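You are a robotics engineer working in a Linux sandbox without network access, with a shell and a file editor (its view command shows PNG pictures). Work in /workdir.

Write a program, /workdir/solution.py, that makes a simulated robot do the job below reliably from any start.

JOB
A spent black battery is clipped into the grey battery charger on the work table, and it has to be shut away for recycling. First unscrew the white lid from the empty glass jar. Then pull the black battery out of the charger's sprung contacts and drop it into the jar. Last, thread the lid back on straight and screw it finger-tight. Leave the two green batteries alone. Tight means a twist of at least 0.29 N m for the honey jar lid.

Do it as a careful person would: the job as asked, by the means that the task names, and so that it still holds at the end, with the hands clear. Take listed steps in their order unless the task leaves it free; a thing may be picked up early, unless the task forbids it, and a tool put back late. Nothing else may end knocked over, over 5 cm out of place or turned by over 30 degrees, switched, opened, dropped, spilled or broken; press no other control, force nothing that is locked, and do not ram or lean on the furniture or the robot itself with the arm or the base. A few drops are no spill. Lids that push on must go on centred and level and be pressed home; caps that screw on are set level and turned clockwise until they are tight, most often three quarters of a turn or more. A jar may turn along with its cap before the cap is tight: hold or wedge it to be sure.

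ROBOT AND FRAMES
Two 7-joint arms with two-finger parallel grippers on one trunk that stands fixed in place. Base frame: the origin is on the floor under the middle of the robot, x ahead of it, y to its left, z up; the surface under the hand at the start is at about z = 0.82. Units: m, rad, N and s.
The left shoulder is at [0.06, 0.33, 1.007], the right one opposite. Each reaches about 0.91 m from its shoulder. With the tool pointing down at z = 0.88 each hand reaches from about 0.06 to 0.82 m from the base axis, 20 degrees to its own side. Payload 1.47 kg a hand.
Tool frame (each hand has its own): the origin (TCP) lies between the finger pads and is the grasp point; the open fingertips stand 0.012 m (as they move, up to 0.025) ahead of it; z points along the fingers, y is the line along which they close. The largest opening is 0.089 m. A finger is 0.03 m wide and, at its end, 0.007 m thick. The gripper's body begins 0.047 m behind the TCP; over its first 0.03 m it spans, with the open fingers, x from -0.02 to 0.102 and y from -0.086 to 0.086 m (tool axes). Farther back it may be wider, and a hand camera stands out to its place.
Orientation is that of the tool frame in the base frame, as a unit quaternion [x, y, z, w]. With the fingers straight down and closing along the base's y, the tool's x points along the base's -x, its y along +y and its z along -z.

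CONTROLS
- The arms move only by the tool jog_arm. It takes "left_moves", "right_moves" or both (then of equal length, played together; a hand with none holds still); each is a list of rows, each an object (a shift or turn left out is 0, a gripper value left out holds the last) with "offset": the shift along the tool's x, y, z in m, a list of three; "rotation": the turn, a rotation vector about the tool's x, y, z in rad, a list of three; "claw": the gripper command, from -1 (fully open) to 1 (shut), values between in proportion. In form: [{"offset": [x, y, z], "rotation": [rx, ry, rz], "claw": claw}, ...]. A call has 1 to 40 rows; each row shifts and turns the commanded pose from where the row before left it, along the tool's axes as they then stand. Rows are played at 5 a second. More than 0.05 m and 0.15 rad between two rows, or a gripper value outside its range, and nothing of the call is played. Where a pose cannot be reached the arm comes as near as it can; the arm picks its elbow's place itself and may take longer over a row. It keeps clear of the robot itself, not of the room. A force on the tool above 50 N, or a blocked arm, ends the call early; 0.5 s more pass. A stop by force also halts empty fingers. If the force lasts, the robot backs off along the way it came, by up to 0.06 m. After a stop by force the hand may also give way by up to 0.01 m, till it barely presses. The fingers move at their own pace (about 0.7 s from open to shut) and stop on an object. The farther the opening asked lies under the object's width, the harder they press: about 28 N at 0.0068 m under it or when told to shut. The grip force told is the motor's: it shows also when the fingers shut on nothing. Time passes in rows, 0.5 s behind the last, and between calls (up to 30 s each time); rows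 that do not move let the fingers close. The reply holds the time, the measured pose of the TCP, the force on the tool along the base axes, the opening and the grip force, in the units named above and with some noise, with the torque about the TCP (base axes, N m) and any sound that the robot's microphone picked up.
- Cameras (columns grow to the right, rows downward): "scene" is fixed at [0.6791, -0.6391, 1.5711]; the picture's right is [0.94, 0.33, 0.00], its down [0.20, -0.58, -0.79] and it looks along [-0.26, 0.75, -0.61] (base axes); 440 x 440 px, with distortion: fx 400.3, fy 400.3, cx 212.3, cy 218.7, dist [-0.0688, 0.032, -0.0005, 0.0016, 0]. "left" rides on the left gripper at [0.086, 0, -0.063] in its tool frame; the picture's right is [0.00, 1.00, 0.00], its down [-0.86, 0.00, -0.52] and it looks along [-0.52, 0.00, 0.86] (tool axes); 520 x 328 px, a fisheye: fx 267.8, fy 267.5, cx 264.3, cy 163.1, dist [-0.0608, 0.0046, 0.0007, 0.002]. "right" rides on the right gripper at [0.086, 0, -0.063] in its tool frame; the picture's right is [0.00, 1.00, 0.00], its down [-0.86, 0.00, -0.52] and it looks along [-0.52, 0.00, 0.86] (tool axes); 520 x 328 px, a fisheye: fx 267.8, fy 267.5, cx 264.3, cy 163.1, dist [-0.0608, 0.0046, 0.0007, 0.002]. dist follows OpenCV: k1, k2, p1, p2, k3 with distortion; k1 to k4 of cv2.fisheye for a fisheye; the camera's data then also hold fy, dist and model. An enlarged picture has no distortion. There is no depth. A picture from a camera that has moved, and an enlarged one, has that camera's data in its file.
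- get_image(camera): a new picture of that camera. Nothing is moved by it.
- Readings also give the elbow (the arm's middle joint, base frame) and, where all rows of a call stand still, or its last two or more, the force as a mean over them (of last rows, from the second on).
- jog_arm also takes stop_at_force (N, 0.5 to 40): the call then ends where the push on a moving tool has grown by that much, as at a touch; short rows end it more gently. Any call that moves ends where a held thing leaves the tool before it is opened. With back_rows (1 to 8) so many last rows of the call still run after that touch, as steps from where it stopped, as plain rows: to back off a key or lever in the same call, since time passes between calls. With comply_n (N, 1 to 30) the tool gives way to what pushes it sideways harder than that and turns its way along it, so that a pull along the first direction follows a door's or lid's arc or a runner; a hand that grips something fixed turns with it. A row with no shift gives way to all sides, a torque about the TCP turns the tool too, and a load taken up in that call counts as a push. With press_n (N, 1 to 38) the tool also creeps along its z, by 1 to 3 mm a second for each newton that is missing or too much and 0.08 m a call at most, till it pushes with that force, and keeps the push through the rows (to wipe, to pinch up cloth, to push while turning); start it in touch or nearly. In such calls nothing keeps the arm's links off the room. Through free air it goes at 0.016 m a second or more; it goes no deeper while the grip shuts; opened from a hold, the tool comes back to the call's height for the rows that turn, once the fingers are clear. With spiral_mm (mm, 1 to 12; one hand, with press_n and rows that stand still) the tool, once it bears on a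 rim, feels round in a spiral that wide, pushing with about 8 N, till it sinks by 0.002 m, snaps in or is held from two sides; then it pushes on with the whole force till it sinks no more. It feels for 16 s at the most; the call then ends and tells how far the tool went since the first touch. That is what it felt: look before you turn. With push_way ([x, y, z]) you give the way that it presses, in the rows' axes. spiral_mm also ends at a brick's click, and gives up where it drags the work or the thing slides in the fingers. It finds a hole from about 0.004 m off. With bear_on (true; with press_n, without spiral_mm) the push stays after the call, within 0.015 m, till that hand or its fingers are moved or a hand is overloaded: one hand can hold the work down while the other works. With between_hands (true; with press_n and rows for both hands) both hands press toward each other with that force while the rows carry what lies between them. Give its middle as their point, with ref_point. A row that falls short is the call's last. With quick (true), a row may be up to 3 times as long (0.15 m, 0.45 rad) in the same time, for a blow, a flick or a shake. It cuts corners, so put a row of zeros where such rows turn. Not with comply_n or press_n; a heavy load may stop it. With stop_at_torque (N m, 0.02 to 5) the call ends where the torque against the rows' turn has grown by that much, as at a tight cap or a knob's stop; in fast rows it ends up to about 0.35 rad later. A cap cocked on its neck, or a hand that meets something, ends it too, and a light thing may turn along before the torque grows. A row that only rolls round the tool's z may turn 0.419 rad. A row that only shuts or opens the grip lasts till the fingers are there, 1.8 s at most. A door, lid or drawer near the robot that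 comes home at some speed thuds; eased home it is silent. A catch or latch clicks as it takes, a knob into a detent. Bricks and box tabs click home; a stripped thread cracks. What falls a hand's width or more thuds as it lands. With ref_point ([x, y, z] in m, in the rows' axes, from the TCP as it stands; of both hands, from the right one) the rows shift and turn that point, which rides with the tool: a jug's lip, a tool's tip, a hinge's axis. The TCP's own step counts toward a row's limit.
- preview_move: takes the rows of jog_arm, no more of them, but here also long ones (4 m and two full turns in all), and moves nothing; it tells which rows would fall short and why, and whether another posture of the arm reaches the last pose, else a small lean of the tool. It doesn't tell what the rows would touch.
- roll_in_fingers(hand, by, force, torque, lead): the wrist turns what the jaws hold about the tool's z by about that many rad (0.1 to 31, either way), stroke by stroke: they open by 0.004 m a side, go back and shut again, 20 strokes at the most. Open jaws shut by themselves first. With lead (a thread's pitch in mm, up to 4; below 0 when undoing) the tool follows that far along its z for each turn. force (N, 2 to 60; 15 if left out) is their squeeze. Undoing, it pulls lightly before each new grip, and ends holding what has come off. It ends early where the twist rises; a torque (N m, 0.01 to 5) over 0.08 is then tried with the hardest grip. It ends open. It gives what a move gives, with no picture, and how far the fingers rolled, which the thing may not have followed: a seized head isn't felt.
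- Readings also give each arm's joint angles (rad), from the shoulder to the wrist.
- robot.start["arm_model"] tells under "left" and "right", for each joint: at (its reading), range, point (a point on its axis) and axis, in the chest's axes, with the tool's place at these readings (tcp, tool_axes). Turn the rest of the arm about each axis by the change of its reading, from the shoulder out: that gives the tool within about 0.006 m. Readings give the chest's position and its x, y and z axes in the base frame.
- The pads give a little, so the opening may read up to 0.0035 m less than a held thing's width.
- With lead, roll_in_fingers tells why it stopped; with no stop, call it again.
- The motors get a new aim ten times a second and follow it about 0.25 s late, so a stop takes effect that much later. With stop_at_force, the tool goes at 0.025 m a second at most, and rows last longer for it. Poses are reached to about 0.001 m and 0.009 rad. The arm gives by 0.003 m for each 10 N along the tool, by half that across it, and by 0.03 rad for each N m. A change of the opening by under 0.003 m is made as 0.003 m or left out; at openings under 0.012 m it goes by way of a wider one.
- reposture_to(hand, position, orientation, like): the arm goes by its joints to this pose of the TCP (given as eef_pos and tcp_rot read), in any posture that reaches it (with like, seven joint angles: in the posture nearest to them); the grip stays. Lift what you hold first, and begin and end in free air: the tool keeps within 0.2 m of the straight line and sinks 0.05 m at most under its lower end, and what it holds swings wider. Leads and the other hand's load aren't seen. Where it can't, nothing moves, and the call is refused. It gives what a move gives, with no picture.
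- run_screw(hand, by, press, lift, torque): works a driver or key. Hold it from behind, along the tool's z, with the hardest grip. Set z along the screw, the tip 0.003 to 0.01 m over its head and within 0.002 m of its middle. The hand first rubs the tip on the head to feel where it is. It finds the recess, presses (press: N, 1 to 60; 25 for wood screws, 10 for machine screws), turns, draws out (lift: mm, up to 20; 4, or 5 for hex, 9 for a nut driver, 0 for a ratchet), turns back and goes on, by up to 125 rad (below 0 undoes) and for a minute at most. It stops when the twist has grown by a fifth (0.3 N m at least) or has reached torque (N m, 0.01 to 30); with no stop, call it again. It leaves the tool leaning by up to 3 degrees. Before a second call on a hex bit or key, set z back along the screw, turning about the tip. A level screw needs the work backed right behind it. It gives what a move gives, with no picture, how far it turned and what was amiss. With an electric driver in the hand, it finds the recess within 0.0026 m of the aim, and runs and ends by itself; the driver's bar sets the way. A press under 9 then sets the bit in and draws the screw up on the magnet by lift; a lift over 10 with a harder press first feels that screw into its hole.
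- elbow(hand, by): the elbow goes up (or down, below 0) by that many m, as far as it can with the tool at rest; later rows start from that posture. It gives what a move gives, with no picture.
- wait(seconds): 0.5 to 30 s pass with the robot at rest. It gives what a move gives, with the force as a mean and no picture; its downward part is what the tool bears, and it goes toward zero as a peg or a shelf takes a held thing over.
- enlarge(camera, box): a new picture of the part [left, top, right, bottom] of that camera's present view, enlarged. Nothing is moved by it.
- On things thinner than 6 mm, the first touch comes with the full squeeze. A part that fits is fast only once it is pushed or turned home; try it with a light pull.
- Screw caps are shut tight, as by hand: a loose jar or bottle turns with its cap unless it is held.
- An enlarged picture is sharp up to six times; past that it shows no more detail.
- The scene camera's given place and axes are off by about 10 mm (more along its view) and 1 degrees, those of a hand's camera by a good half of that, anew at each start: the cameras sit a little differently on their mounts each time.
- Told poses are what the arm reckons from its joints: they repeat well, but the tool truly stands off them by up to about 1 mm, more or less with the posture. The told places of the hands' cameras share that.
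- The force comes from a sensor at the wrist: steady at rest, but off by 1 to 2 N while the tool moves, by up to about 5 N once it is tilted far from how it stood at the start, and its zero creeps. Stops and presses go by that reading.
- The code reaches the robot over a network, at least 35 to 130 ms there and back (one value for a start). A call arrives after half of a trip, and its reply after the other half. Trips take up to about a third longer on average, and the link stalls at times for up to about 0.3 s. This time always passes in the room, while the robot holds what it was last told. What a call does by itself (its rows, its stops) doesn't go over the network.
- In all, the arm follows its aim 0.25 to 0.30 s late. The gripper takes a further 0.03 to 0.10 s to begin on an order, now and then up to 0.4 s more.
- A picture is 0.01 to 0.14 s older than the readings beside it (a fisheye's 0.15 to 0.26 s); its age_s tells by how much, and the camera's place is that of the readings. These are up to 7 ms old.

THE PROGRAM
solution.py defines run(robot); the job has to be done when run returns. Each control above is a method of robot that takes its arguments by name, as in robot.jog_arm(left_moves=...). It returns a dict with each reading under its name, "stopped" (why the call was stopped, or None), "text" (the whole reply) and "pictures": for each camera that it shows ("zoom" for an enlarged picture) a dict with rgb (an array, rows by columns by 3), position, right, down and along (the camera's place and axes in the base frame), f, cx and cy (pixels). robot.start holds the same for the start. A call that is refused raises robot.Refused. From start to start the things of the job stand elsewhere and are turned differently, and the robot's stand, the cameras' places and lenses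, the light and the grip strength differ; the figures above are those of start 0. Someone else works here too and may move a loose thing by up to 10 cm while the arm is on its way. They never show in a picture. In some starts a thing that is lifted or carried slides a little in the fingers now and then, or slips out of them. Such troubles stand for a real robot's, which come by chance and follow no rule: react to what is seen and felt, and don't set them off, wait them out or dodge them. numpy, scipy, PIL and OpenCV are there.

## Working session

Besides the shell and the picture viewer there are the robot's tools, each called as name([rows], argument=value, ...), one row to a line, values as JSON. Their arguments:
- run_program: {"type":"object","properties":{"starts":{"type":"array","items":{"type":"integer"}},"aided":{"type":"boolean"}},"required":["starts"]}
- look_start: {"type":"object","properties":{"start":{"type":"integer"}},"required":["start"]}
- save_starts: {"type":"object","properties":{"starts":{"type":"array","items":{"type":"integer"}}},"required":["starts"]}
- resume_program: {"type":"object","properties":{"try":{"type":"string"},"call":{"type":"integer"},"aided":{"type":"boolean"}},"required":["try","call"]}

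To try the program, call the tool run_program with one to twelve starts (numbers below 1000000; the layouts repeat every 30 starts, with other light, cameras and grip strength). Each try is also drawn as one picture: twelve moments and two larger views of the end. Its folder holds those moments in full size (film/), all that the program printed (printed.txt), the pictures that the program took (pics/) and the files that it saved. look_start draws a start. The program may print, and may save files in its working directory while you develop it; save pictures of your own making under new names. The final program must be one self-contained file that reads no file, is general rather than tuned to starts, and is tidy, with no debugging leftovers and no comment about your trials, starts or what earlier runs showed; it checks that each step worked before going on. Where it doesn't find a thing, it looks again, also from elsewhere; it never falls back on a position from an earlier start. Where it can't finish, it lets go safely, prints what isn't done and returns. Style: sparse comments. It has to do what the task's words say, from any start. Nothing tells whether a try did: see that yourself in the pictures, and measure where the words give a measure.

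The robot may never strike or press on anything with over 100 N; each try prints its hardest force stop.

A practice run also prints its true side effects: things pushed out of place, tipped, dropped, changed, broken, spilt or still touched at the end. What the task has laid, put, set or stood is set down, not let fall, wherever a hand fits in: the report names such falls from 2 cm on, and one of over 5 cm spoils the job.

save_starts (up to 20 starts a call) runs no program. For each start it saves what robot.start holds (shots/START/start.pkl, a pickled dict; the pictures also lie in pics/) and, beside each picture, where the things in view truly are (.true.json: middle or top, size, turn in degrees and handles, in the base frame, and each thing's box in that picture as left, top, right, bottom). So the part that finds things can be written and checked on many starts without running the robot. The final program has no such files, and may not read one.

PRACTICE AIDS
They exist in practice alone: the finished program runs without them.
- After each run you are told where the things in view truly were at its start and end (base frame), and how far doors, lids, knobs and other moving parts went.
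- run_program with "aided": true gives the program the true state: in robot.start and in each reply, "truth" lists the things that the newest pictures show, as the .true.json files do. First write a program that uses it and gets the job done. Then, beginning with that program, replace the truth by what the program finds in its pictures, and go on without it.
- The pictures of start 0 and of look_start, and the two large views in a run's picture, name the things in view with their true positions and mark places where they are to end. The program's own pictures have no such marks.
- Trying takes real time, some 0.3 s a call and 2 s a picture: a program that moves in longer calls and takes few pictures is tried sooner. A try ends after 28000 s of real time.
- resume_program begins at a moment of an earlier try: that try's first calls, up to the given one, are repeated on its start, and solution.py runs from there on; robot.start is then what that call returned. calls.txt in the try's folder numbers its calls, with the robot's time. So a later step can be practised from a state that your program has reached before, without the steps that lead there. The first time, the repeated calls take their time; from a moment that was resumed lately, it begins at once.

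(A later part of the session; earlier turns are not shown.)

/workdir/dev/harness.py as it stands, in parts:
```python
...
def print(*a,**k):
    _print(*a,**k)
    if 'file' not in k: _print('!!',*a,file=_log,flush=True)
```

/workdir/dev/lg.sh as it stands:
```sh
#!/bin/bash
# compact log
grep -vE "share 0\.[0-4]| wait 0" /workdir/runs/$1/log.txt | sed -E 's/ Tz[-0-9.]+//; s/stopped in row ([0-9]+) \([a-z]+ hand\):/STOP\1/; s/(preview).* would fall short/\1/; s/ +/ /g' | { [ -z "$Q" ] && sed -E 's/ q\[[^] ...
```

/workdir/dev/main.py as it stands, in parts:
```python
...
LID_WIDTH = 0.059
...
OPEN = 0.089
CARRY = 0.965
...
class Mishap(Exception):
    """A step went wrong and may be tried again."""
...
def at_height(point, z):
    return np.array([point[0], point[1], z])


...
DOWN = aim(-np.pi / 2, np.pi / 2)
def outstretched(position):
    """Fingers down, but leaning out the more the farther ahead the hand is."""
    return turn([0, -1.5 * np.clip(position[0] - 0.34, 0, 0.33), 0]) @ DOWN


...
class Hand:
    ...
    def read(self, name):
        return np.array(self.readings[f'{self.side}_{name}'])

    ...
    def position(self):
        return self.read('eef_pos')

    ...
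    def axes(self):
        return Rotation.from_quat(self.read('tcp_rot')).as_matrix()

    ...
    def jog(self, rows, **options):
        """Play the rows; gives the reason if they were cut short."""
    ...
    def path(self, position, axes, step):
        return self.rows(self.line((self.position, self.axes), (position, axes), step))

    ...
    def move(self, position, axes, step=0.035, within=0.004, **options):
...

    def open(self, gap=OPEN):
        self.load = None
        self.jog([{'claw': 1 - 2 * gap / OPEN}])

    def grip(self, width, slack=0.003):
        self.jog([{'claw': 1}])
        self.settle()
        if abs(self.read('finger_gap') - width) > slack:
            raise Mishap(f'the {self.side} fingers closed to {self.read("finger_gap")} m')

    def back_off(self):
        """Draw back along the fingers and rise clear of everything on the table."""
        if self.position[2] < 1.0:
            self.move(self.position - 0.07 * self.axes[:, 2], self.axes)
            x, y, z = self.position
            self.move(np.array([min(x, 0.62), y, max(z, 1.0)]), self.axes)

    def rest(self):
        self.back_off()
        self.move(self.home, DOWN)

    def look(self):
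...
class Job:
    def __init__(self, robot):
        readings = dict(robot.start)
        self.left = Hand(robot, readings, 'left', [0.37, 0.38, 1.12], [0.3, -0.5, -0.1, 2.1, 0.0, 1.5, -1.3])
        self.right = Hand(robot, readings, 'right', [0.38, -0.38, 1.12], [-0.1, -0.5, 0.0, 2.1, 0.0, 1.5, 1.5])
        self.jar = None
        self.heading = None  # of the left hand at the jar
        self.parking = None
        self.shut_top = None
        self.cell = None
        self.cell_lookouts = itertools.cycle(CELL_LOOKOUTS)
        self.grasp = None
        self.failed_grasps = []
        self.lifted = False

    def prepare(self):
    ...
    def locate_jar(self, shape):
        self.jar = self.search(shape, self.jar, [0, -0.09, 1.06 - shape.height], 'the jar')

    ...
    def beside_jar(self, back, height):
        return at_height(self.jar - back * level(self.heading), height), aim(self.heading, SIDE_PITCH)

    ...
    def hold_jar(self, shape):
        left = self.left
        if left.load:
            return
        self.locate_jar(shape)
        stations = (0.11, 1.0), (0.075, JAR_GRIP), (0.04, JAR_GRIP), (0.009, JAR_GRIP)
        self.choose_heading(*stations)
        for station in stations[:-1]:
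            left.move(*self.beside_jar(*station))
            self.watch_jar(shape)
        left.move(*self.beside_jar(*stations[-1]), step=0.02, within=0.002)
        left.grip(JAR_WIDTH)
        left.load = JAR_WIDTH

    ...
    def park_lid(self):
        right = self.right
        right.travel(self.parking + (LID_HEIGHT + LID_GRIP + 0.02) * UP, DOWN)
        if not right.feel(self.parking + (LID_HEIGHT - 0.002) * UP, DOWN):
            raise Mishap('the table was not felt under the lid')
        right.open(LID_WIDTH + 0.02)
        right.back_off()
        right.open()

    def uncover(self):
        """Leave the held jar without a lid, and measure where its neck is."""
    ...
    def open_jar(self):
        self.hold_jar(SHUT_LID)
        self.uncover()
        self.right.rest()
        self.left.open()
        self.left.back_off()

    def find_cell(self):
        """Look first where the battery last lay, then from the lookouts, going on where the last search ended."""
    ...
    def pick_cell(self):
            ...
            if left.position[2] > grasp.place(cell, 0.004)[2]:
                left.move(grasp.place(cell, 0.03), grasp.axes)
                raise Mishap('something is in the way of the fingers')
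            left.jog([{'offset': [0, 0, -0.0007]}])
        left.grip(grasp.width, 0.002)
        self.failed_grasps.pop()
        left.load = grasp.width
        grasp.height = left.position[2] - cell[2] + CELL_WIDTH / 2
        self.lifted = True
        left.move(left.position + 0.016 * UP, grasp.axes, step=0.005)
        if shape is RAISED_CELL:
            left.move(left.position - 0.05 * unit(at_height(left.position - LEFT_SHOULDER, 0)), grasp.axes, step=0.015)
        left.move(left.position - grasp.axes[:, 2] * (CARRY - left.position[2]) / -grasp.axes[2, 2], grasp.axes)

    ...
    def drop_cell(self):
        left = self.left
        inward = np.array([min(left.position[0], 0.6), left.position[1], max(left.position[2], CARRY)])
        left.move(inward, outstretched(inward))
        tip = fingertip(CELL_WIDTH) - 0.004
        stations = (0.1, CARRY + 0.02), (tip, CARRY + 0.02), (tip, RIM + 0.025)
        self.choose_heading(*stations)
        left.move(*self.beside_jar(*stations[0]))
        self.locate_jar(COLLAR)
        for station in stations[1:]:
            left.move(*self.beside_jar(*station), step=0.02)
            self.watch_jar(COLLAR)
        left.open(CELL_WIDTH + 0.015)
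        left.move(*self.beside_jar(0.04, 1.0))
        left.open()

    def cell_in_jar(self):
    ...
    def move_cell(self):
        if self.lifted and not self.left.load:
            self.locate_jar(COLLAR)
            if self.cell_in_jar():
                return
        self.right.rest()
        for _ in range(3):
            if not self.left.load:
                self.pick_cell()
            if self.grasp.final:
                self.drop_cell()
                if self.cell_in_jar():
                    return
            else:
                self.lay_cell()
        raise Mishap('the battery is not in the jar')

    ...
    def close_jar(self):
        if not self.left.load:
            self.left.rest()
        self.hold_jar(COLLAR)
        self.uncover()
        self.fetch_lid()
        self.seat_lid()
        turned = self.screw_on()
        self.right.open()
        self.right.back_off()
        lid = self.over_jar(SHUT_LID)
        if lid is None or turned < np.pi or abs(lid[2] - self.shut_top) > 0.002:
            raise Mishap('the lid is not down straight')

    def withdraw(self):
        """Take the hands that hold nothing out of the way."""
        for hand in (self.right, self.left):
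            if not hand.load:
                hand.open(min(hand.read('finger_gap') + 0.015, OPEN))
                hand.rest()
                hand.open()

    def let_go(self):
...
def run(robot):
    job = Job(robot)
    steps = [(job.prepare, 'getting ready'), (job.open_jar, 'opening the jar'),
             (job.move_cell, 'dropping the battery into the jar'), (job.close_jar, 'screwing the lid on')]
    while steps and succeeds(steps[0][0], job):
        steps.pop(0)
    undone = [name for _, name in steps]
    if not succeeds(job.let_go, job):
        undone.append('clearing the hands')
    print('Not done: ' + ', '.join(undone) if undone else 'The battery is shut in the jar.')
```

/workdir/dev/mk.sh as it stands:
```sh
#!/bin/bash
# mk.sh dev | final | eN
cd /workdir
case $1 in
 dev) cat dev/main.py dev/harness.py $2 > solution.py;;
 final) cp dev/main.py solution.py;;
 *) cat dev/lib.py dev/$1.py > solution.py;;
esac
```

```bash
cd /workdir && W=190 bash dev/lg.sh 027_start132 | awk '/pick_cell|find_cell/{f=1} f' | grep -n "" | sed -n 1,130p
```

```text
1: 137.8 find_cell l jog_13 p[0.6406 0.0297 1.0608] g0.0887 F[-0.1 0.1 0.7] 
2: SEE cell l pic27 [0.7152 0.0285 0.8538 1.5769] share 0.90 err[0.2 -1.5 0.8] tilt0
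3: SEE cell l pic29 [0.7153 0.0285 0.8537 1.5775] share 0.90 err[0.3 -1.5 0.7] tilt0
4: GRASP w0.0145 s0 z[0.34 0.00 -0.94] x[0.01 -1.00 0.00] final True cost 0.00 best 0.00
5: 142.1 pick_cell l jog_ 3 p[0.6659 0.0284 0.9903] g0.0887 F[-0.3 0.0 0.9] 
6: 143.3 pick_cell l jog_ 1 p[0.6655 0.0281 0.9894] g0.0401 F[-0.4 -0.2 0.3] 
7: SEE cell l pic31 [0.7155 0.0290 0.8536 1.5747] share 0.98 err[0.5 -1.0 0.6] tilt0
8: GRASP w0.0145 s0 z[0.34 0.00 -0.94] x[0.00 -1.00 0.00] final True cost 0.00 best 0.00
9: 145.6 pick_cell l jog_ 1 p[0.6707 0.0284 0.9764] g0.0401 F[0.0 0.4 0.4] 
10: 146.4 pick_cell l jog_ 1 p[0.6705 0.0288 0.9764] g0.0401 F[-0.2 0.2 0.2] 
11: SEE cell l pic33 [0.7155 0.0291 0.8532 1.5760] share 0.98 err[0.5 -0.9 0.2] tilt0
12: 148.9 pick_cell l jog_ 2 p[0.6941 0.0292 0.9132] g0.0401 F[-0.3 0.3 0.4] 
13: SEE cell l pic35 [0.7153 0.0295 0.8536 1.5716] share 0.90 err[0.3 -0.5 0.6] tilt0
14: 151.3 pick_cell l jog_ 1 p[0.6940 0.0293 0.9136] g0.0221 F[-0.2 0.2 0.6] 
15: 153.1 pick_cell l jog_ 6 p[0.7018 0.0287 0.8891] g0.0221 F[-0.3 0.3 0.2] 
16: 155.9 pick_cell l jog_11 p[0.7087 0.0283 0.8748] g0.0221 F[-1.3 0.3 1.6] 
17: 156.9 pick_cell l jog_ 1 p[0.7082 0.0281 0.8743] g0.0143 F[-1.1 -0.1 2.0] 
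18: 159.4 pick_cell l jog_ 4 p[0.7087 0.0283 0.8909] g0.0143 F[-0.5 0.1 0.2] cell@[-2 1 23] tilt1 
19: 160.8 pick_cell l jog_ 4 p[0.6628 0.0502 0.8900] g0.0143 F[-0.1 -0.1 -0.1] cell@[-2 0 22] tilt1 
20: 162.0 pick_cell l jog_ 3 p[0.6356 0.0496 0.9647] g0.0000 F[-0.6 0.5 -0.3] cell@[-3 12 142] tilt109 STOP3 the held thing left the tool; the commanded pose is now the measured one
21:!! Trouble: the left hand lost what it held
22: 162.8 withdraw r jog_ 1 p[0.3783 -0.3800 1.1205] g0.0887 F[0.0 0.0 0.2] 
23: 163.6 withdraw r jog_ 1 p[0.3783 -0.3800 1.1205] g0.0887 F[0.1 0.0 0.1] 
24: 164.7 withdraw l jog_ 1 p[0.6356 0.0495 0.9649] g0.0150 F[-0.3 0.2 0.2] 
25: 165.9 withdraw l jog_ 3 p[0.6108 0.0501 1.0308] g0.0150 F[0.2 0.1 0.3] 
26: 168.9 withdraw l jog_12 p[0.3703 0.3786 1.1194] g0.0150 F[0.1 0.7 0.2] 
27: 170.3 withdraw l jog_ 1 p[0.3704 0.3790 1.1198] g0.0887 F[0.0 -0.1 0.2] 
28: 173.2 search r jog_ 7 p[0.3480 -0.1427 1.0928] g0.0887 F[-0.1 -0.1 0.1] 
29: SEE collar r pic37 [0.3479 -0.0613 0.9113] share 0.96 err[-0.1 1.7 -1.1] tilt0
30: 176.2 search r jog_ 1 p[0.3474 -0.1504 1.0586] g0.0887 F[0.0 0.0 0.4] 
31: SEE collar r pic39 [0.3478 -0.0612 0.9111] share 0.91 err[-0.2 1.8 -1.3] tilt0
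32: 179.5 cell_in_jar r jog_ 7 p[0.3793 -0.3800 1.1212] g0.0887 F[0.0 0.0 0.0] 
33: 182.7 cell_in_jar l jog_13 p[0.3517 -0.0305 1.0000] g0.0887 F[0.9 -0.2 -0.1] 
34: SEE collar l pic41 [0.3479 -0.0634 0.9138] share 1.00 err[-0.1 -0.4 1.4] tilt0
35: INJAR 0.0
36: 186.1 cell_in_jar l jog_ 7 p[0.3658 0.0352 1.0607] g0.0887 F[0.0 0.3 0.0] 
37: 188.8 find_cell l jog_ 9 p[0.6603 -0.0117 1.0584] g0.0887 F[-0.2 -0.1 -0.1] 
38: SEE cell l pic43 [0.6747 0.0510 0.8266 1.5973] share 0.88 err[0.7 -2.0 -0.4] tilt109
39: SEE fallen l pic50 [0.6747 0.0512 0.8262 1.5954] share 1.00 err[0.7 -1.8 -0.8] tilt109
40: SEE fallen l pic52 [0.6750 0.0518 0.8246 1.5963] share 1.00 err[1.0 -1.2 -2.4] tilt109
41: GRASP w0.0145 s0 z[0.00 0.00 -1.00] x[0.03 -1.00 0.00] final True cost 0.00 best 0.00
42: 195.4 pick_cell l jog_ 4 p[0.6745 0.0522 0.9696] g0.0887 F[-0.3 -0.1 -0.4] 
43: 196.8 pick_cell l jog_ 1 p[0.6744 0.0522 0.9698] g0.0401 F[-0.4 0.0 0.0] 
44: SEE fallen l pic54 [0.6745 0.0517 0.8262 1.5972] share 1.00 err[0.5 -1.3 -0.8] tilt109
45: GRASP w0.0145 s0 z[0.00 0.00 -1.00] x[0.03 -1.00 0.00] final True cost 0.00 best 0.00
46: 199.4 pick_cell l jog_ 1 p[0.6742 0.0516 0.9559] g0.0401 F[-0.2 0.1 0.1] 
47: 200.2 pick_cell l jog_ 1 p[0.6743 0.0516 0.9559] g0.0401 F[0.0 0.2 0.1] 
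48: SEE fallen l pic56 [0.6743 0.0517 0.8262 1.5975] share 1.00 err[0.3 -1.3 -0.8] tilt109
49: 202.7 pick_cell l jog_ 2 p[0.6746 0.0516 0.8924] g0.0401 F[0.3 -0.1 0.9] 
50: SEE fallen l pic58 [0.6743 0.0520 0.8260 1.5971] share 1.00 err[0.3 -1.0 -1.0] tilt109
51: 205.3 pick_cell l jog_ 1 p[0.6744 0.0515 0.8919] g0.0221 F[0.1 0.2 0.0] 
52: 207.1 pick_cell l jog_ 6 p[0.6746 0.0516 0.8632] g0.0221 F[0.1 0.0 0.1] 
53: 207.9 pick_cell l jog_ 1 p[0.6743 0.0514 0.8645] g0.0221 F[0.1 0.1 0.2] 
54: 208.7 pick_cell l jog_ 1 p[0.6749 0.0518 0.8635] g0.0221 F[0.1 0.0 -0.1] 
55: 209.6 pick_cell l jog_ 1 p[0.6738 0.0513 0.8638] g0.0221 F[-0.8 0.2 0.3] 
56: 213.5 pick_cell l jog_14 p[0.6743 0.0514 0.8463] g0.0221 F[-0.5 0.3 1.1] STOP14 the force on the tool changed by as much as was asked; the commanded pose now lies on the row's line, as far 
57: 214.3 pick_cell l jog_ 1 p[0.6743 0.0514 0.8469] g0.0221 F[0.0 0.0 0.0] 
58: 215.3 pick_cell l jog_ 1 p[0.6745 0.0519 0.8473] g0.0143 F[0.2 0.4 0.8] 
59: 217.8 pick_cell l jog_ 4 p[0.6743 0.0514 0.8631] g0.0143 F[0.0 -0.1 -0.2] cell@[-2 0 20] tilt107 
60: 219.4 pick_cell l jog_ 3 p[0.6741 0.0513 0.9651] g0.0000 F[0.0 0.3 -0.1] cell@[-6 5 138] tilt85 heard: thud STOP3 the held thing left the tool; the commanded pose is now the measured one
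61:!! Trouble: the left hand lost what it held
62: 219.9 withdraw r jog_ 1 p[0.3797 -0.3794 1.1209] g0.0887 F[-0.2 0.0 0.1] STOP1 the held thing left the tool; the commanded pose is now the measured one
63: 220.7 withdraw r jog_ 1 p[0.3797 -0.3794 1.1209] g0.0887 F[-0.1 0.0 0.1] 
64: 221.7 withdraw l jog_ 1 p[0.6741 0.0513 0.9651] g0.0150 F[0.0 0.1 0.0] 
65: 223.0 withdraw l jog_ 3 p[0.6733 0.0527 1.0146] g0.0150 F[0.0 0.2 -0.3] 
66: 223.8 withdraw l jog_ 1 p[0.6717 0.0519 1.0165] g0.0150 F[-0.1 0.1 0.0] 
67: 224.6 withdraw l jog_ 1 p[0.6720 0.0529 1.0173] g0.0150 F[0.0 0.1 0.0] 
68: 225.4 withdraw l jog_ 1 p[0.6709 0.0532 1.0195] g0.0150 F[-0.2 0.2 0.1] 
69:!! Trouble: the left hand cannot get to its place
70: 228.3 search r jog_ 7 p[0.3470 -0.1439 1.0923] g0.0887 F[0.0 0.0 0.2] 
71: SEE collar r pic60 [0.3478 -0.0614 0.9115] share 0.96 err[-0.2 1.6 -0.9] tilt0
72: 230.5 search r jog_ 1 p[0.3485 -0.1526 1.0593] g0.0887 F[0.2 -0.1 0.0] 
73: SEE collar r pic62 [0.3476 -0.0611 0.9113] share 0.91 err[-0.4 1.9 -1.1] tilt0
74: 234.6 cell_in_jar r jog_ 7 p[0.3787 -0.3788 1.1193] g0.0887 F[0.1 0.1 0.2] 
75: 237.4 cell_in_jar l jog_10 p[0.3526 -0.0313 0.9999] g0.0150 F[0.9 -0.1 0.1] 
76: SEE collar l pic64 [0.3478 -0.0636 0.9137] share 0.65 err[-0.2 -0.6 1.3] tilt0
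77: INJAR 0.204
78: 240.7 cell_in_jar l jog_ 7 p[0.3666 0.0349 1.0595] g0.0150 F[-0.3 -0.3 -0.5] 
79: 243.6 close_jar l jog_11 p[0.3695 0.3804 1.1211] g0.0150 F[0.0 -0.1 0.1] 
80: 246.4 search r jog_ 7 p[0.3481 -0.1446 1.0920] g0.0887 F[0.2 0.0 0.3] 
81: SEE collar r pic66 [0.3477 -0.0612 0.9112] share 0.93 err[-0.3 1.8 -1.2] tilt0
82: 248.6 search r jog_ 1 p[0.3478 -0.1513 1.0593] g0.0887 F[0.0 0.1 0.3] 
83: SEE collar r pic68 [0.3476 -0.0613 0.9114] share 0.91 err[-0.4 1.7 -1.0] tilt0
84: 252.9 hold_jar l jog_12 p[0.3661 0.0473 1.0000] g0.0150 F[1.5 -1.1 -0.8] 
85: SEE collar r pic70 [0.3476 -0.0613 0.9114] share 0.92 err[-0.4 1.7 -1.0] tilt0
86: 255.6 hold_jar l jog_ 4 p[0.3619 0.0126 0.8858] g0.0150 F[1.3 -0.8 -0.3] 
87: SEE collar r pic72 [0.3476 -0.0614 0.9115] share 0.96 err[-0.4 1.6 -0.9] tilt0
88: 257.9 hold_jar l jog_ 2 p[0.3541 -0.0222 0.8858] g0.0150 F[1.4 -0.7 -0.6] 
89:!! Trouble: the jar is not where it was
90: 260.1 withdraw r jog_ 1 p[0.3477 -0.1514 1.0595] g0.0887 F[0.1 0.2 0.1] 
91: 262.9 withdraw r jog_ 7 p[0.3785 -0.3791 1.1186] g0.0887 F[0.0 0.0 0.1] 
92: 263.7 withdraw r jog_ 1 p[0.3785 -0.3792 1.1186] g0.0887 F[0.0 -0.1 0.1] 
93: 264.7 withdraw l jog_ 1 p[0.3542 -0.0221 0.8858] g0.0299 F[1.3 -0.8 -0.5] 
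94: 266.5 withdraw l jog_ 2 p[0.3669 0.0441 0.9006] g0.0299 F[1.3 -0.7 -0.3] 
95: 267.8 withdraw l jog_ 3 p[0.3666 0.0443 0.9996] g0.0299 F[1.3 -0.8 -0.3] 
96: 270.8 withdraw l jog_12 p[0.3698 0.3811 1.1204] g0.0299 F[-0.3 0.2 0.1] 
97: 272.8 withdraw l jog_ 1 p[0.3698 0.3811 1.1193] g0.0887 F[0.1 0.2 0.1] 
98: 275.7 search r jog_ 7 p[0.3490 -0.1420 1.0932] g0.0887 F[0.1 -0.1 0.1] 
99: SEE collar r pic76 [0.3430 -0.0800 0.9112] share 0.98 err[-0.0 1.0 -1.2] tilt0
100: 278.2 search r jog_ 2 p[0.3425 -0.1695 1.0587] g0.0887 F[-0.1 -0.2 0.1] 
101: SEE collar r pic78 [0.3429 -0.0798 0.9111] share 0.89 err[-0.1 1.2 -1.3] tilt0
102: 282.5 hold_jar l jog_12 p[0.3629 0.0293 1.0001] g0.0887 F[1.7 -0.8 -0.3] 
103: SEE collar r pic80 [0.3429 -0.0797 0.9110] share 0.94 err[-0.1 1.3 -1.4] tilt0
104: 285.4 hold_jar l jog_ 4 p[0.3564 -0.0057 0.8850] g0.0887 F[1.2 -1.0 -0.4] 
105: SEE collar r pic82 [0.3429 -0.0797 0.9111] share 0.96 err[-0.1 1.3 -1.3] tilt0
106: 287.7 hold_jar l jog_ 2 p[0.3494 -0.0406 0.8856] g0.0887 F[1.3 -0.9 -0.4] 
107: SEE collar r pic84 [0.3428 -0.0798 0.9111] share 0.96 err[-0.2 1.2 -1.3] tilt0
108: 290.0 hold_jar l jog_ 2 p[0.3440 -0.0712 0.8864] g0.0887 F[1.3 -0.9 -0.8] 
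109: 291.9 hold_jar l jog_ 1 p[0.3442 -0.0711 0.8865] g0.0697 F[1.5 -0.9 -0.6] 
110: 294.4 over_jar r jog_ 4 p[0.3428 -0.0800 0.9746] g0.0887 F[-0.3 -0.1 0.1] 
111: SEE collar r pic92 [0.3416 -0.0806 0.9120] share 0.94 err[-0.4 1.4 -0.4] tilt0
112: 299.6 search r jog_ 7 p[0.3608 -0.2921 1.0604] g0.0887 F[0.2 0.3 0.1] 
113: SEE lid r pic94 [0.3607 -0.2122 0.8346] share 0.98 err[-0.3 -0.2 0.6] tilt0
114: 302.4 search r jog_ 4 p[0.3603 -0.2119 0.9649] g0.0887 F[0.0 -0.4 0.6] 
115: 303.6 search r jog_ 3 p[0.3611 -0.2123 0.8853] g0.0887 F[-0.1 0.1 0.4] 
116: SEE lid r pic96 [0.3606 -0.2121 0.8345] share 0.93 err[-0.4 -0.1 0.5] tilt0
117: 305.9 take_lid r jog_ 1 p[0.3610 -0.2124 0.8850] g0.0728 F[-0.3 0.0 0.2] 
118: 308.3 take_lid r jog_ 9 p[0.3603 -0.2125 0.8431] g0.0728 F[-0.2 0.1 0.3] 
119: 311.1 take_lid r jog_ 1 p[0.3603 -0.2123 0.8435] g0.0588 F[-0.2 0.1 0.2] 
120: 313.6 seat_lid r jog_ 4 p[0.3605 -0.2124 0.9649] g0.0588 F[-0.2 -0.1 -0.1] lid@[1 1 16] tilt0 
121: 315.0 seat_lid r jog_ 4 p[0.3416 -0.0802 0.9655] g0.0588 F[-0.1 -0.4 0.2] lid@[-0 -0 16] tilt0 
122: HELD pic 98 [-0.021 -0.004 0.000] err[-0.9 1.5 -0.5] tilt0
123: 317.4 seat_lid r jog_ 1 p[0.3425 -0.0815 0.9565] g0.0588 F[-0.1 -0.2 0.2] lid@[0 -0 16] tilt1 
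124: 318.2 seat_lid r jog_ 1 p[0.3414 -0.0810 0.9561] g0.0588 F[-0.1 -0.2 0.1] lid@[0 1 16] tilt1 
125: 319.0 seat_lid r jog_ 1 p[0.3423 -0.0814 0.9561] g0.0588 F[-0.3 -0.2 0.1] lid@[0 -0 16] tilt1 
126: 320.6 seat_lid r jog_12 p[0.3420 -0.0815 0.9517] g0.0588 F[-0.3 -0.2 0.5] lid@[0 0 16] tilt1 STOP5 the force on the tool changed by as much as was asked; the commanded pose now lies on the 
127: 325.9 seat_lid r jog_ 2 p[0.3412 -0.0808 0.9431] g0.0592 F[0.5 0.2 0.5] lid@[0 -1 16] tilt0 STOP2 it sank and bears again, or is held from two sides; the commanded pose is now the measured 
128: 326.7 screw_on r jog_ 1 p[0.3414 -0.0807 0.9431] g0.0592 F[-0.4 -0.5 2.7] 
129: 329.3 screw_on r jog_10 p[0.3421 -0.0810 0.9426] g0.0592 F[-0.9 -0.4 3.0] 
130: 330.3 take_lid r jog_ 1 p[0.3419 -0.0810 0.9413] g0.0731 F[-0.3 0.1 0.2] 
```

View /workdir/runs/027_start132/film.png

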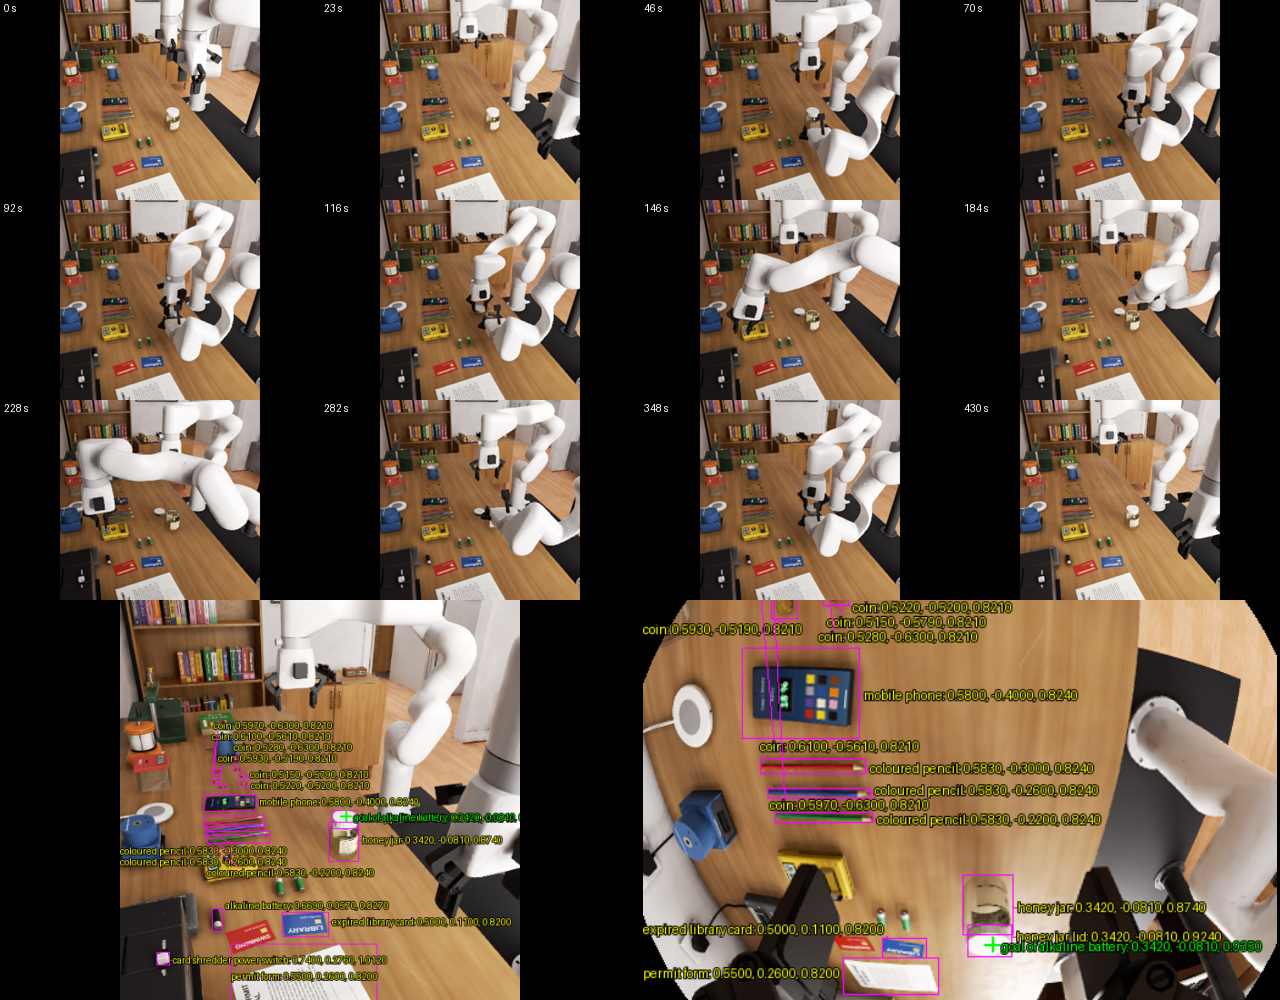

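```bash
cd /workdir && ls runs/027_start132/film runs/027_start132/pics | head -30; python - <<'E'
from PIL import Image
import glob
fs=sorted(glob.glob('/workdir/runs/027_start132/pics/*.png'))
print(len(fs),fs[:3])
def g(n): return [f for f in fs if f.split('/')[-1].startswith('%03d'%n)][0]
ims=[Image.open(g(n)).convert('RGB') for n in (26,41,42,64)]
W=Image.new('RGB',(1320,700))
W.paste(ims[0],(0,0)); W.paste(ims[2],(0,340)); W.paste(ims[1].resize((380,380)),(540,0)); W.paste(ims[3].resize((380,380)),(930,0))
W.save('/workdir/dev/v.png')
E
```

```text
runs/027_start132/film:
00_0s.png
01_23s.png
02_46s.png
03_70s.png
04_92s.png
05_116s.png
06_146s.png
07_184s.png
08_228s.png
09_282s.png
10_348s.png
11_430s.png

runs/027_start132/pics:
000_left.json
000_left.png
000_right.json
000_right.png
000_scene.json
000_scene.png
010_zoom.json
010_zoom.png
014_zoom.json
014_zoom.png
017_zoom.json
017_zoom.png
023_zoom.json
023_zoom.png
027_zoom.json
103 ['/workdir/runs/027_start132/pics/000_left.png', '/workdir/runs/027_start132/pics/000_right.png', '/workdir/runs/027_start132/pics/000_scene.png']Traceback (most recent call last):
  File "<stdin>", line 6, in <module>
  File "<stdin>", line 5, in g
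IndexError: list index out of range
```

View /workdir/dev/v.png

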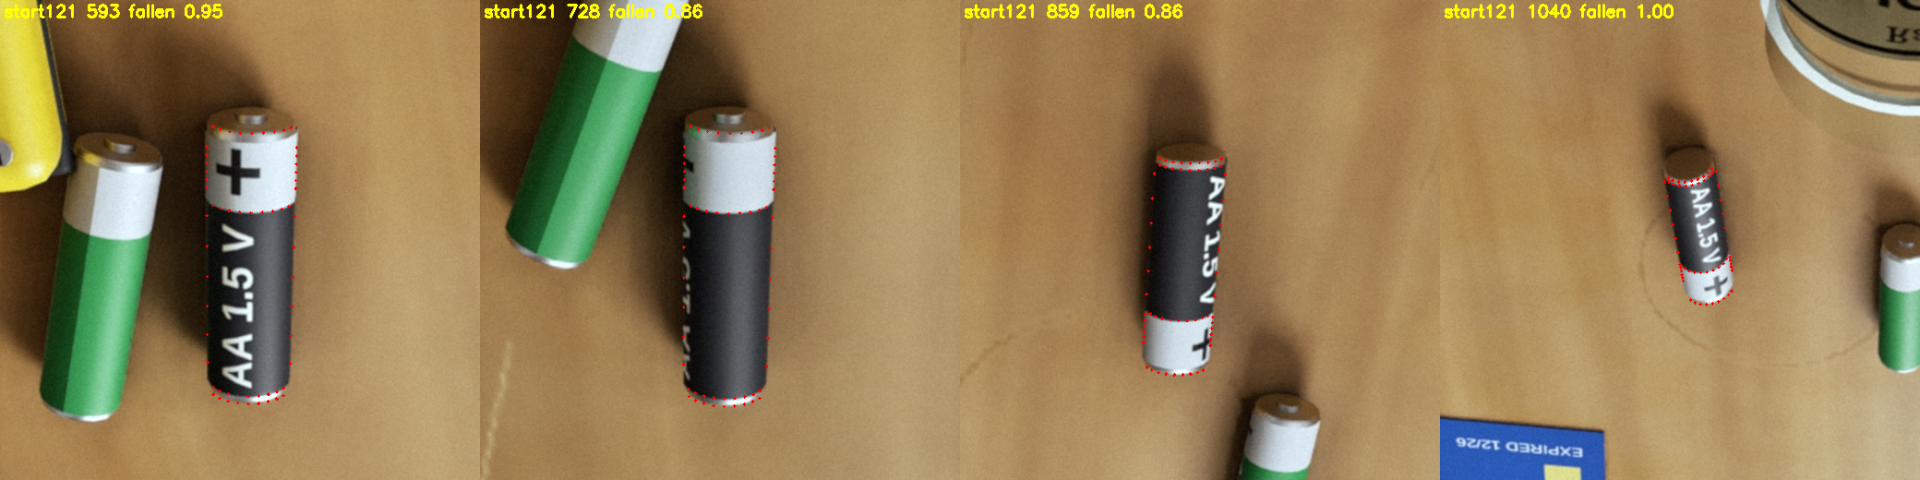

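```bash
cd /workdir && python - <<'E'
from PIL import Image
import glob
fs=sorted(glob.glob('/workdir/runs/027_start132/pics/*.png'))[3:]
g=lambda n: fs[n-1]
print([g(n).split('/')[-1] for n in (26,41,42,64)])
ims=[Image.open(g(n)).convert('RGB') for n in (26,41,42,64)]
W=Image.new('RGB',(1320,700))
W.paste(ims[0],(0,0)); W.paste(ims[2],(0,340)); W.paste(ims[1].resize((380,380)),(540,0)); W.paste(ims[3].resize((380,380)),(930,0))
W.paste(Image.open(g(29)).convert('RGB').resize((310,310)),(540,385))
W.paste(Image.open('/workdir/runs/027_start132/film/11_430s.png').convert('RGB').resize((310,310)),(930,385))
W.save('/workdir/dev/v.png')
E
```

```text
['143_left.png', '197_zoom.png', '202_left.png', '266_zoom.png']
```

View /workdir/dev/v.png

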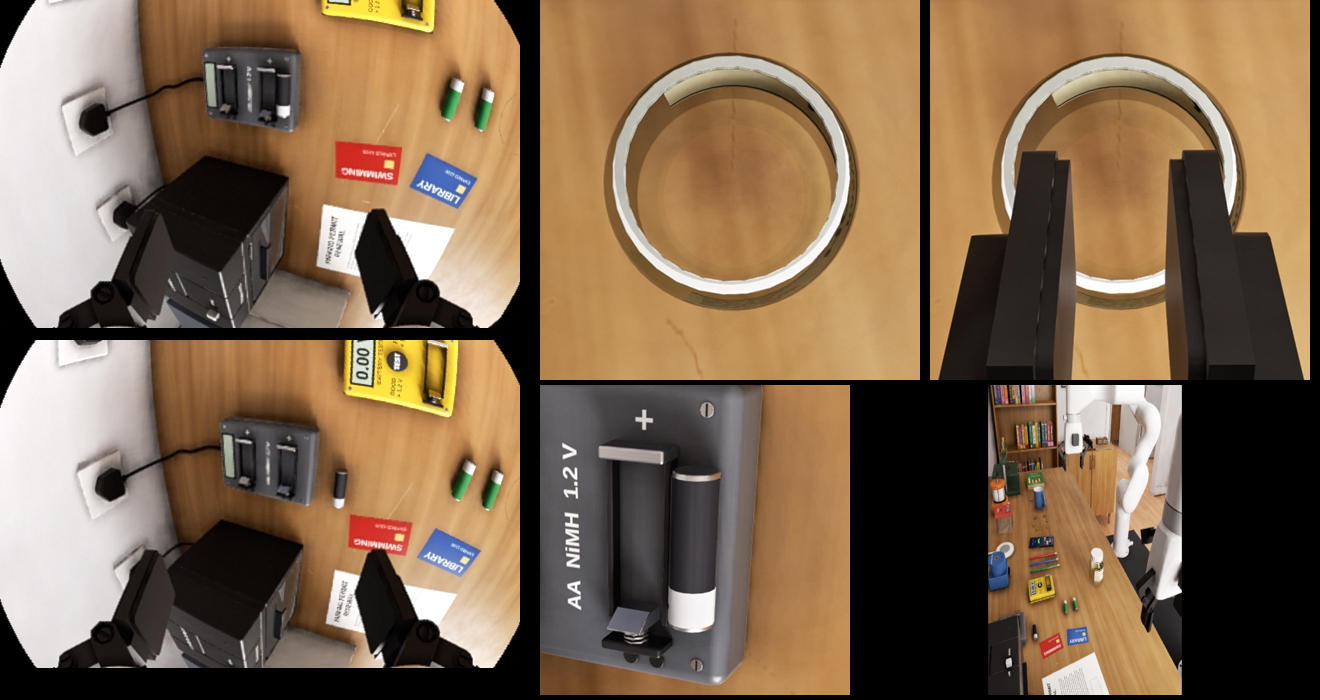

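```bash
cd /workdir && cp dev/main.py dev/main_v3.py && python - <<'E'
import re
p='dev/main.py'; s=open(p).read()
def rep(a,b,n=1):
    global s
    assert s.count(a)==n,(a,s.count(a))
    s=s.replace(a,b)

rep('''    def open(self, gap=OPEN):
        self.load = None
        self.jog([{'claw': 1 - 2 * gap / OPEN}])
''','''    def open(self, gap=OPEN):
        self.load = None
        for _ in range(3):
            if gap == OPEN and self.read('finger_gap') > OPEN - 0.001:
                return
            self.jog([{'claw': 1 - 2 * gap / OPEN}])
            if abs(self.read('finger_gap') - gap) < 0.004:
                return
        raise Mishap(f'the {self.side} fingers do not open')
''')
rep('''        if self.position[2] < 1.0:
            self.move(self.position - 0.07 * self.axes[:, 2], self.axes)
            x, y, z = self.position
            self.move(np.array([min(x, 0.62), y, max(z, 1.0)]), self.axes)

    def rest(self):
        self.back_off()
        self.move(self.home, DOWN)
''','''        if self.position[2] < CARRY + 0.025:
            self.jog(self.path(self.position - 0.07 * self.axes[:, 2], self.axes, 0.035))
            x, y, z = self.position
            self.move(np.array([min(x, 0.62), y, max(z, 1.0)]), self.axes)

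    def release(self):
        """Let go with little room for the fingers, and open them fully once they are clear."""
        self.open(min(self.read('finger_gap') + 0.015, OPEN))
        self.back_off()
        self.open()

    def rest(self):
        self.back_off()
        self.move(self.home, DOWN)
''')
# steps open the fingers themselves
rep('''        if left.load:
            return
        self.locate_jar(shape)
''','''        if left.load:
            return
        left.release()
        self.locate_jar(shape)
''')
rep('''        right.open(LID_WIDTH + 0.02)
        right.back_off()
        right.open()
''','''        right.release()
''')
rep('''        self.uncover()
        self.right.rest()
        self.left.open()
        self.left.back_off()
''','''        self.uncover()

    def leave_jar(self):
        self.right.rest()
        self.left.release()
''')
rep('''        self.cell = None
        for x, y in itertools.chain''','''        self.cell = None
        left.release()
        for x, y in itertools.chain''')
rep('''        self.lifted = True
''','''        self.brought = False
''')
rep('''        self.lifted = False
''','''        self.brought = False  # whether the battery was last carried toward the jar
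''')
rep('''        left.move(inward, outstretched(inward))
        tip =''','''        left.move(inward, outstretched(inward))
        self.brought = True
        tip =''')
rep('''        self.right.rest()
        self.left.move(at_height(self.jar - 0.03''','''        self.right.rest()
        self.left.release()
        self.left.move(at_height(self.jar - 0.03''')
rep('''        left.move(*self.beside_jar(0.04, 1.0))
        left.open()
''','''        left.move(*self.beside_jar(0.04, 1.0))
''')
rep('''        if self.lifted and not self.left.load:''','''        if self.brought and not self.left.load:''')
rep('''        self.right.open()
        self.right.back_off()
        lid =''','''        self.right.release()
        lid =''')
rep('''                hand.open(min(hand.read('finger_gap') + 0.015, OPEN))
                hand.rest()
                hand.open()
''','''                hand.release()
                hand.rest()
''')
rep('''    steps = [(job.prepare, 'getting ready'), (job.open_jar, 'opening the jar'),
''','''    steps = [(job.prepare, 'getting ready'), (job.open_jar, 'opening the jar'), (job.leave_jar, 'letting go of it'),
''')
open(p,'w').write(s)
E
diff dev/main_v3.py dev/main.py | grep -c '^[<>]'; grep -hE "jog_ 1 .*g0\.0(22|40|15|29|73|79|60|24)" runs/027_start13[0-5]/log.txt | awk '{for(i=1;i<=NF;i++) if($i ~ /^g0/) print $2,$i}' | sort | uniq -c | sort -k2 | head -60
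```

```text
46
      1 calibrate g0.0240
      6 calibrate g0.0241
      1 calibrate g0.0600
      1 calibrate g0.0601
      1 drop_cell g0.0290
      1 drop_cell g0.0291
      2 drop_cell g0.0292
      1 drop_cell g0.0293
      1 park_lid g0.0791
      3 park_lid g0.0792
     10 pick_cell g0.0221
      3 pick_cell g0.0222
      3 pick_cell g0.0227
      2 pick_cell g0.0228
      1 pick_cell g0.0229
      9 pick_cell g0.0400
      6 pick_cell g0.0401
      3 pick_cell g0.0406
     20 take_lid g0.0731
      8 take_lid g0.0732
     40 take_lid g0.0733
      1 take_lid g0.0735
      5 withdraw g0.0150
      1 withdraw g0.0299
```

```bash
cd /workdir && python - <<'E'
p='dev/main.py'; s=open(p).read()
def rep(a,b,n=1):
    global s
    assert s.count(a)==n,(a,s.count(a))
    s=s.replace(a,b)
rep('''        for _ in range(3):
            if gap == OPEN and self.read('finger_gap') > OPEN - 0.001:
                return
            self.jog([{'claw': 1 - 2 * gap / OPEN}])
            if abs(self.read('finger_gap') - gap) < 0.004:
                return
        raise Mishap(f'the {self.side} fingers do not open')
''','''        for _ in range(2):
            if abs(self.read('finger_gap') - gap) > 0.002:
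                self.jog([{'claw': 1 - 2 * gap / OPEN}])
''')
rep('''        self.back_off()
        self.open()

    def rest''','''        self.back_off()
        self.open()
        if self.read('finger_gap') < OPEN - 0.004:
            raise Mishap(f'the {self.side} fingers do not open')

    def rest''')
open(p,'w').write(s)
E
bash dev/mk.sh dev; awk 'length>120{print FILENAME": "FNR": "length}' dev/main.py; python -m pyflakes dev/main.py 2>&1 | head
```

```text
dev/main.py: 559: 121
dev/main.py: 862: 122
python3.13: No module named pyflakes
```

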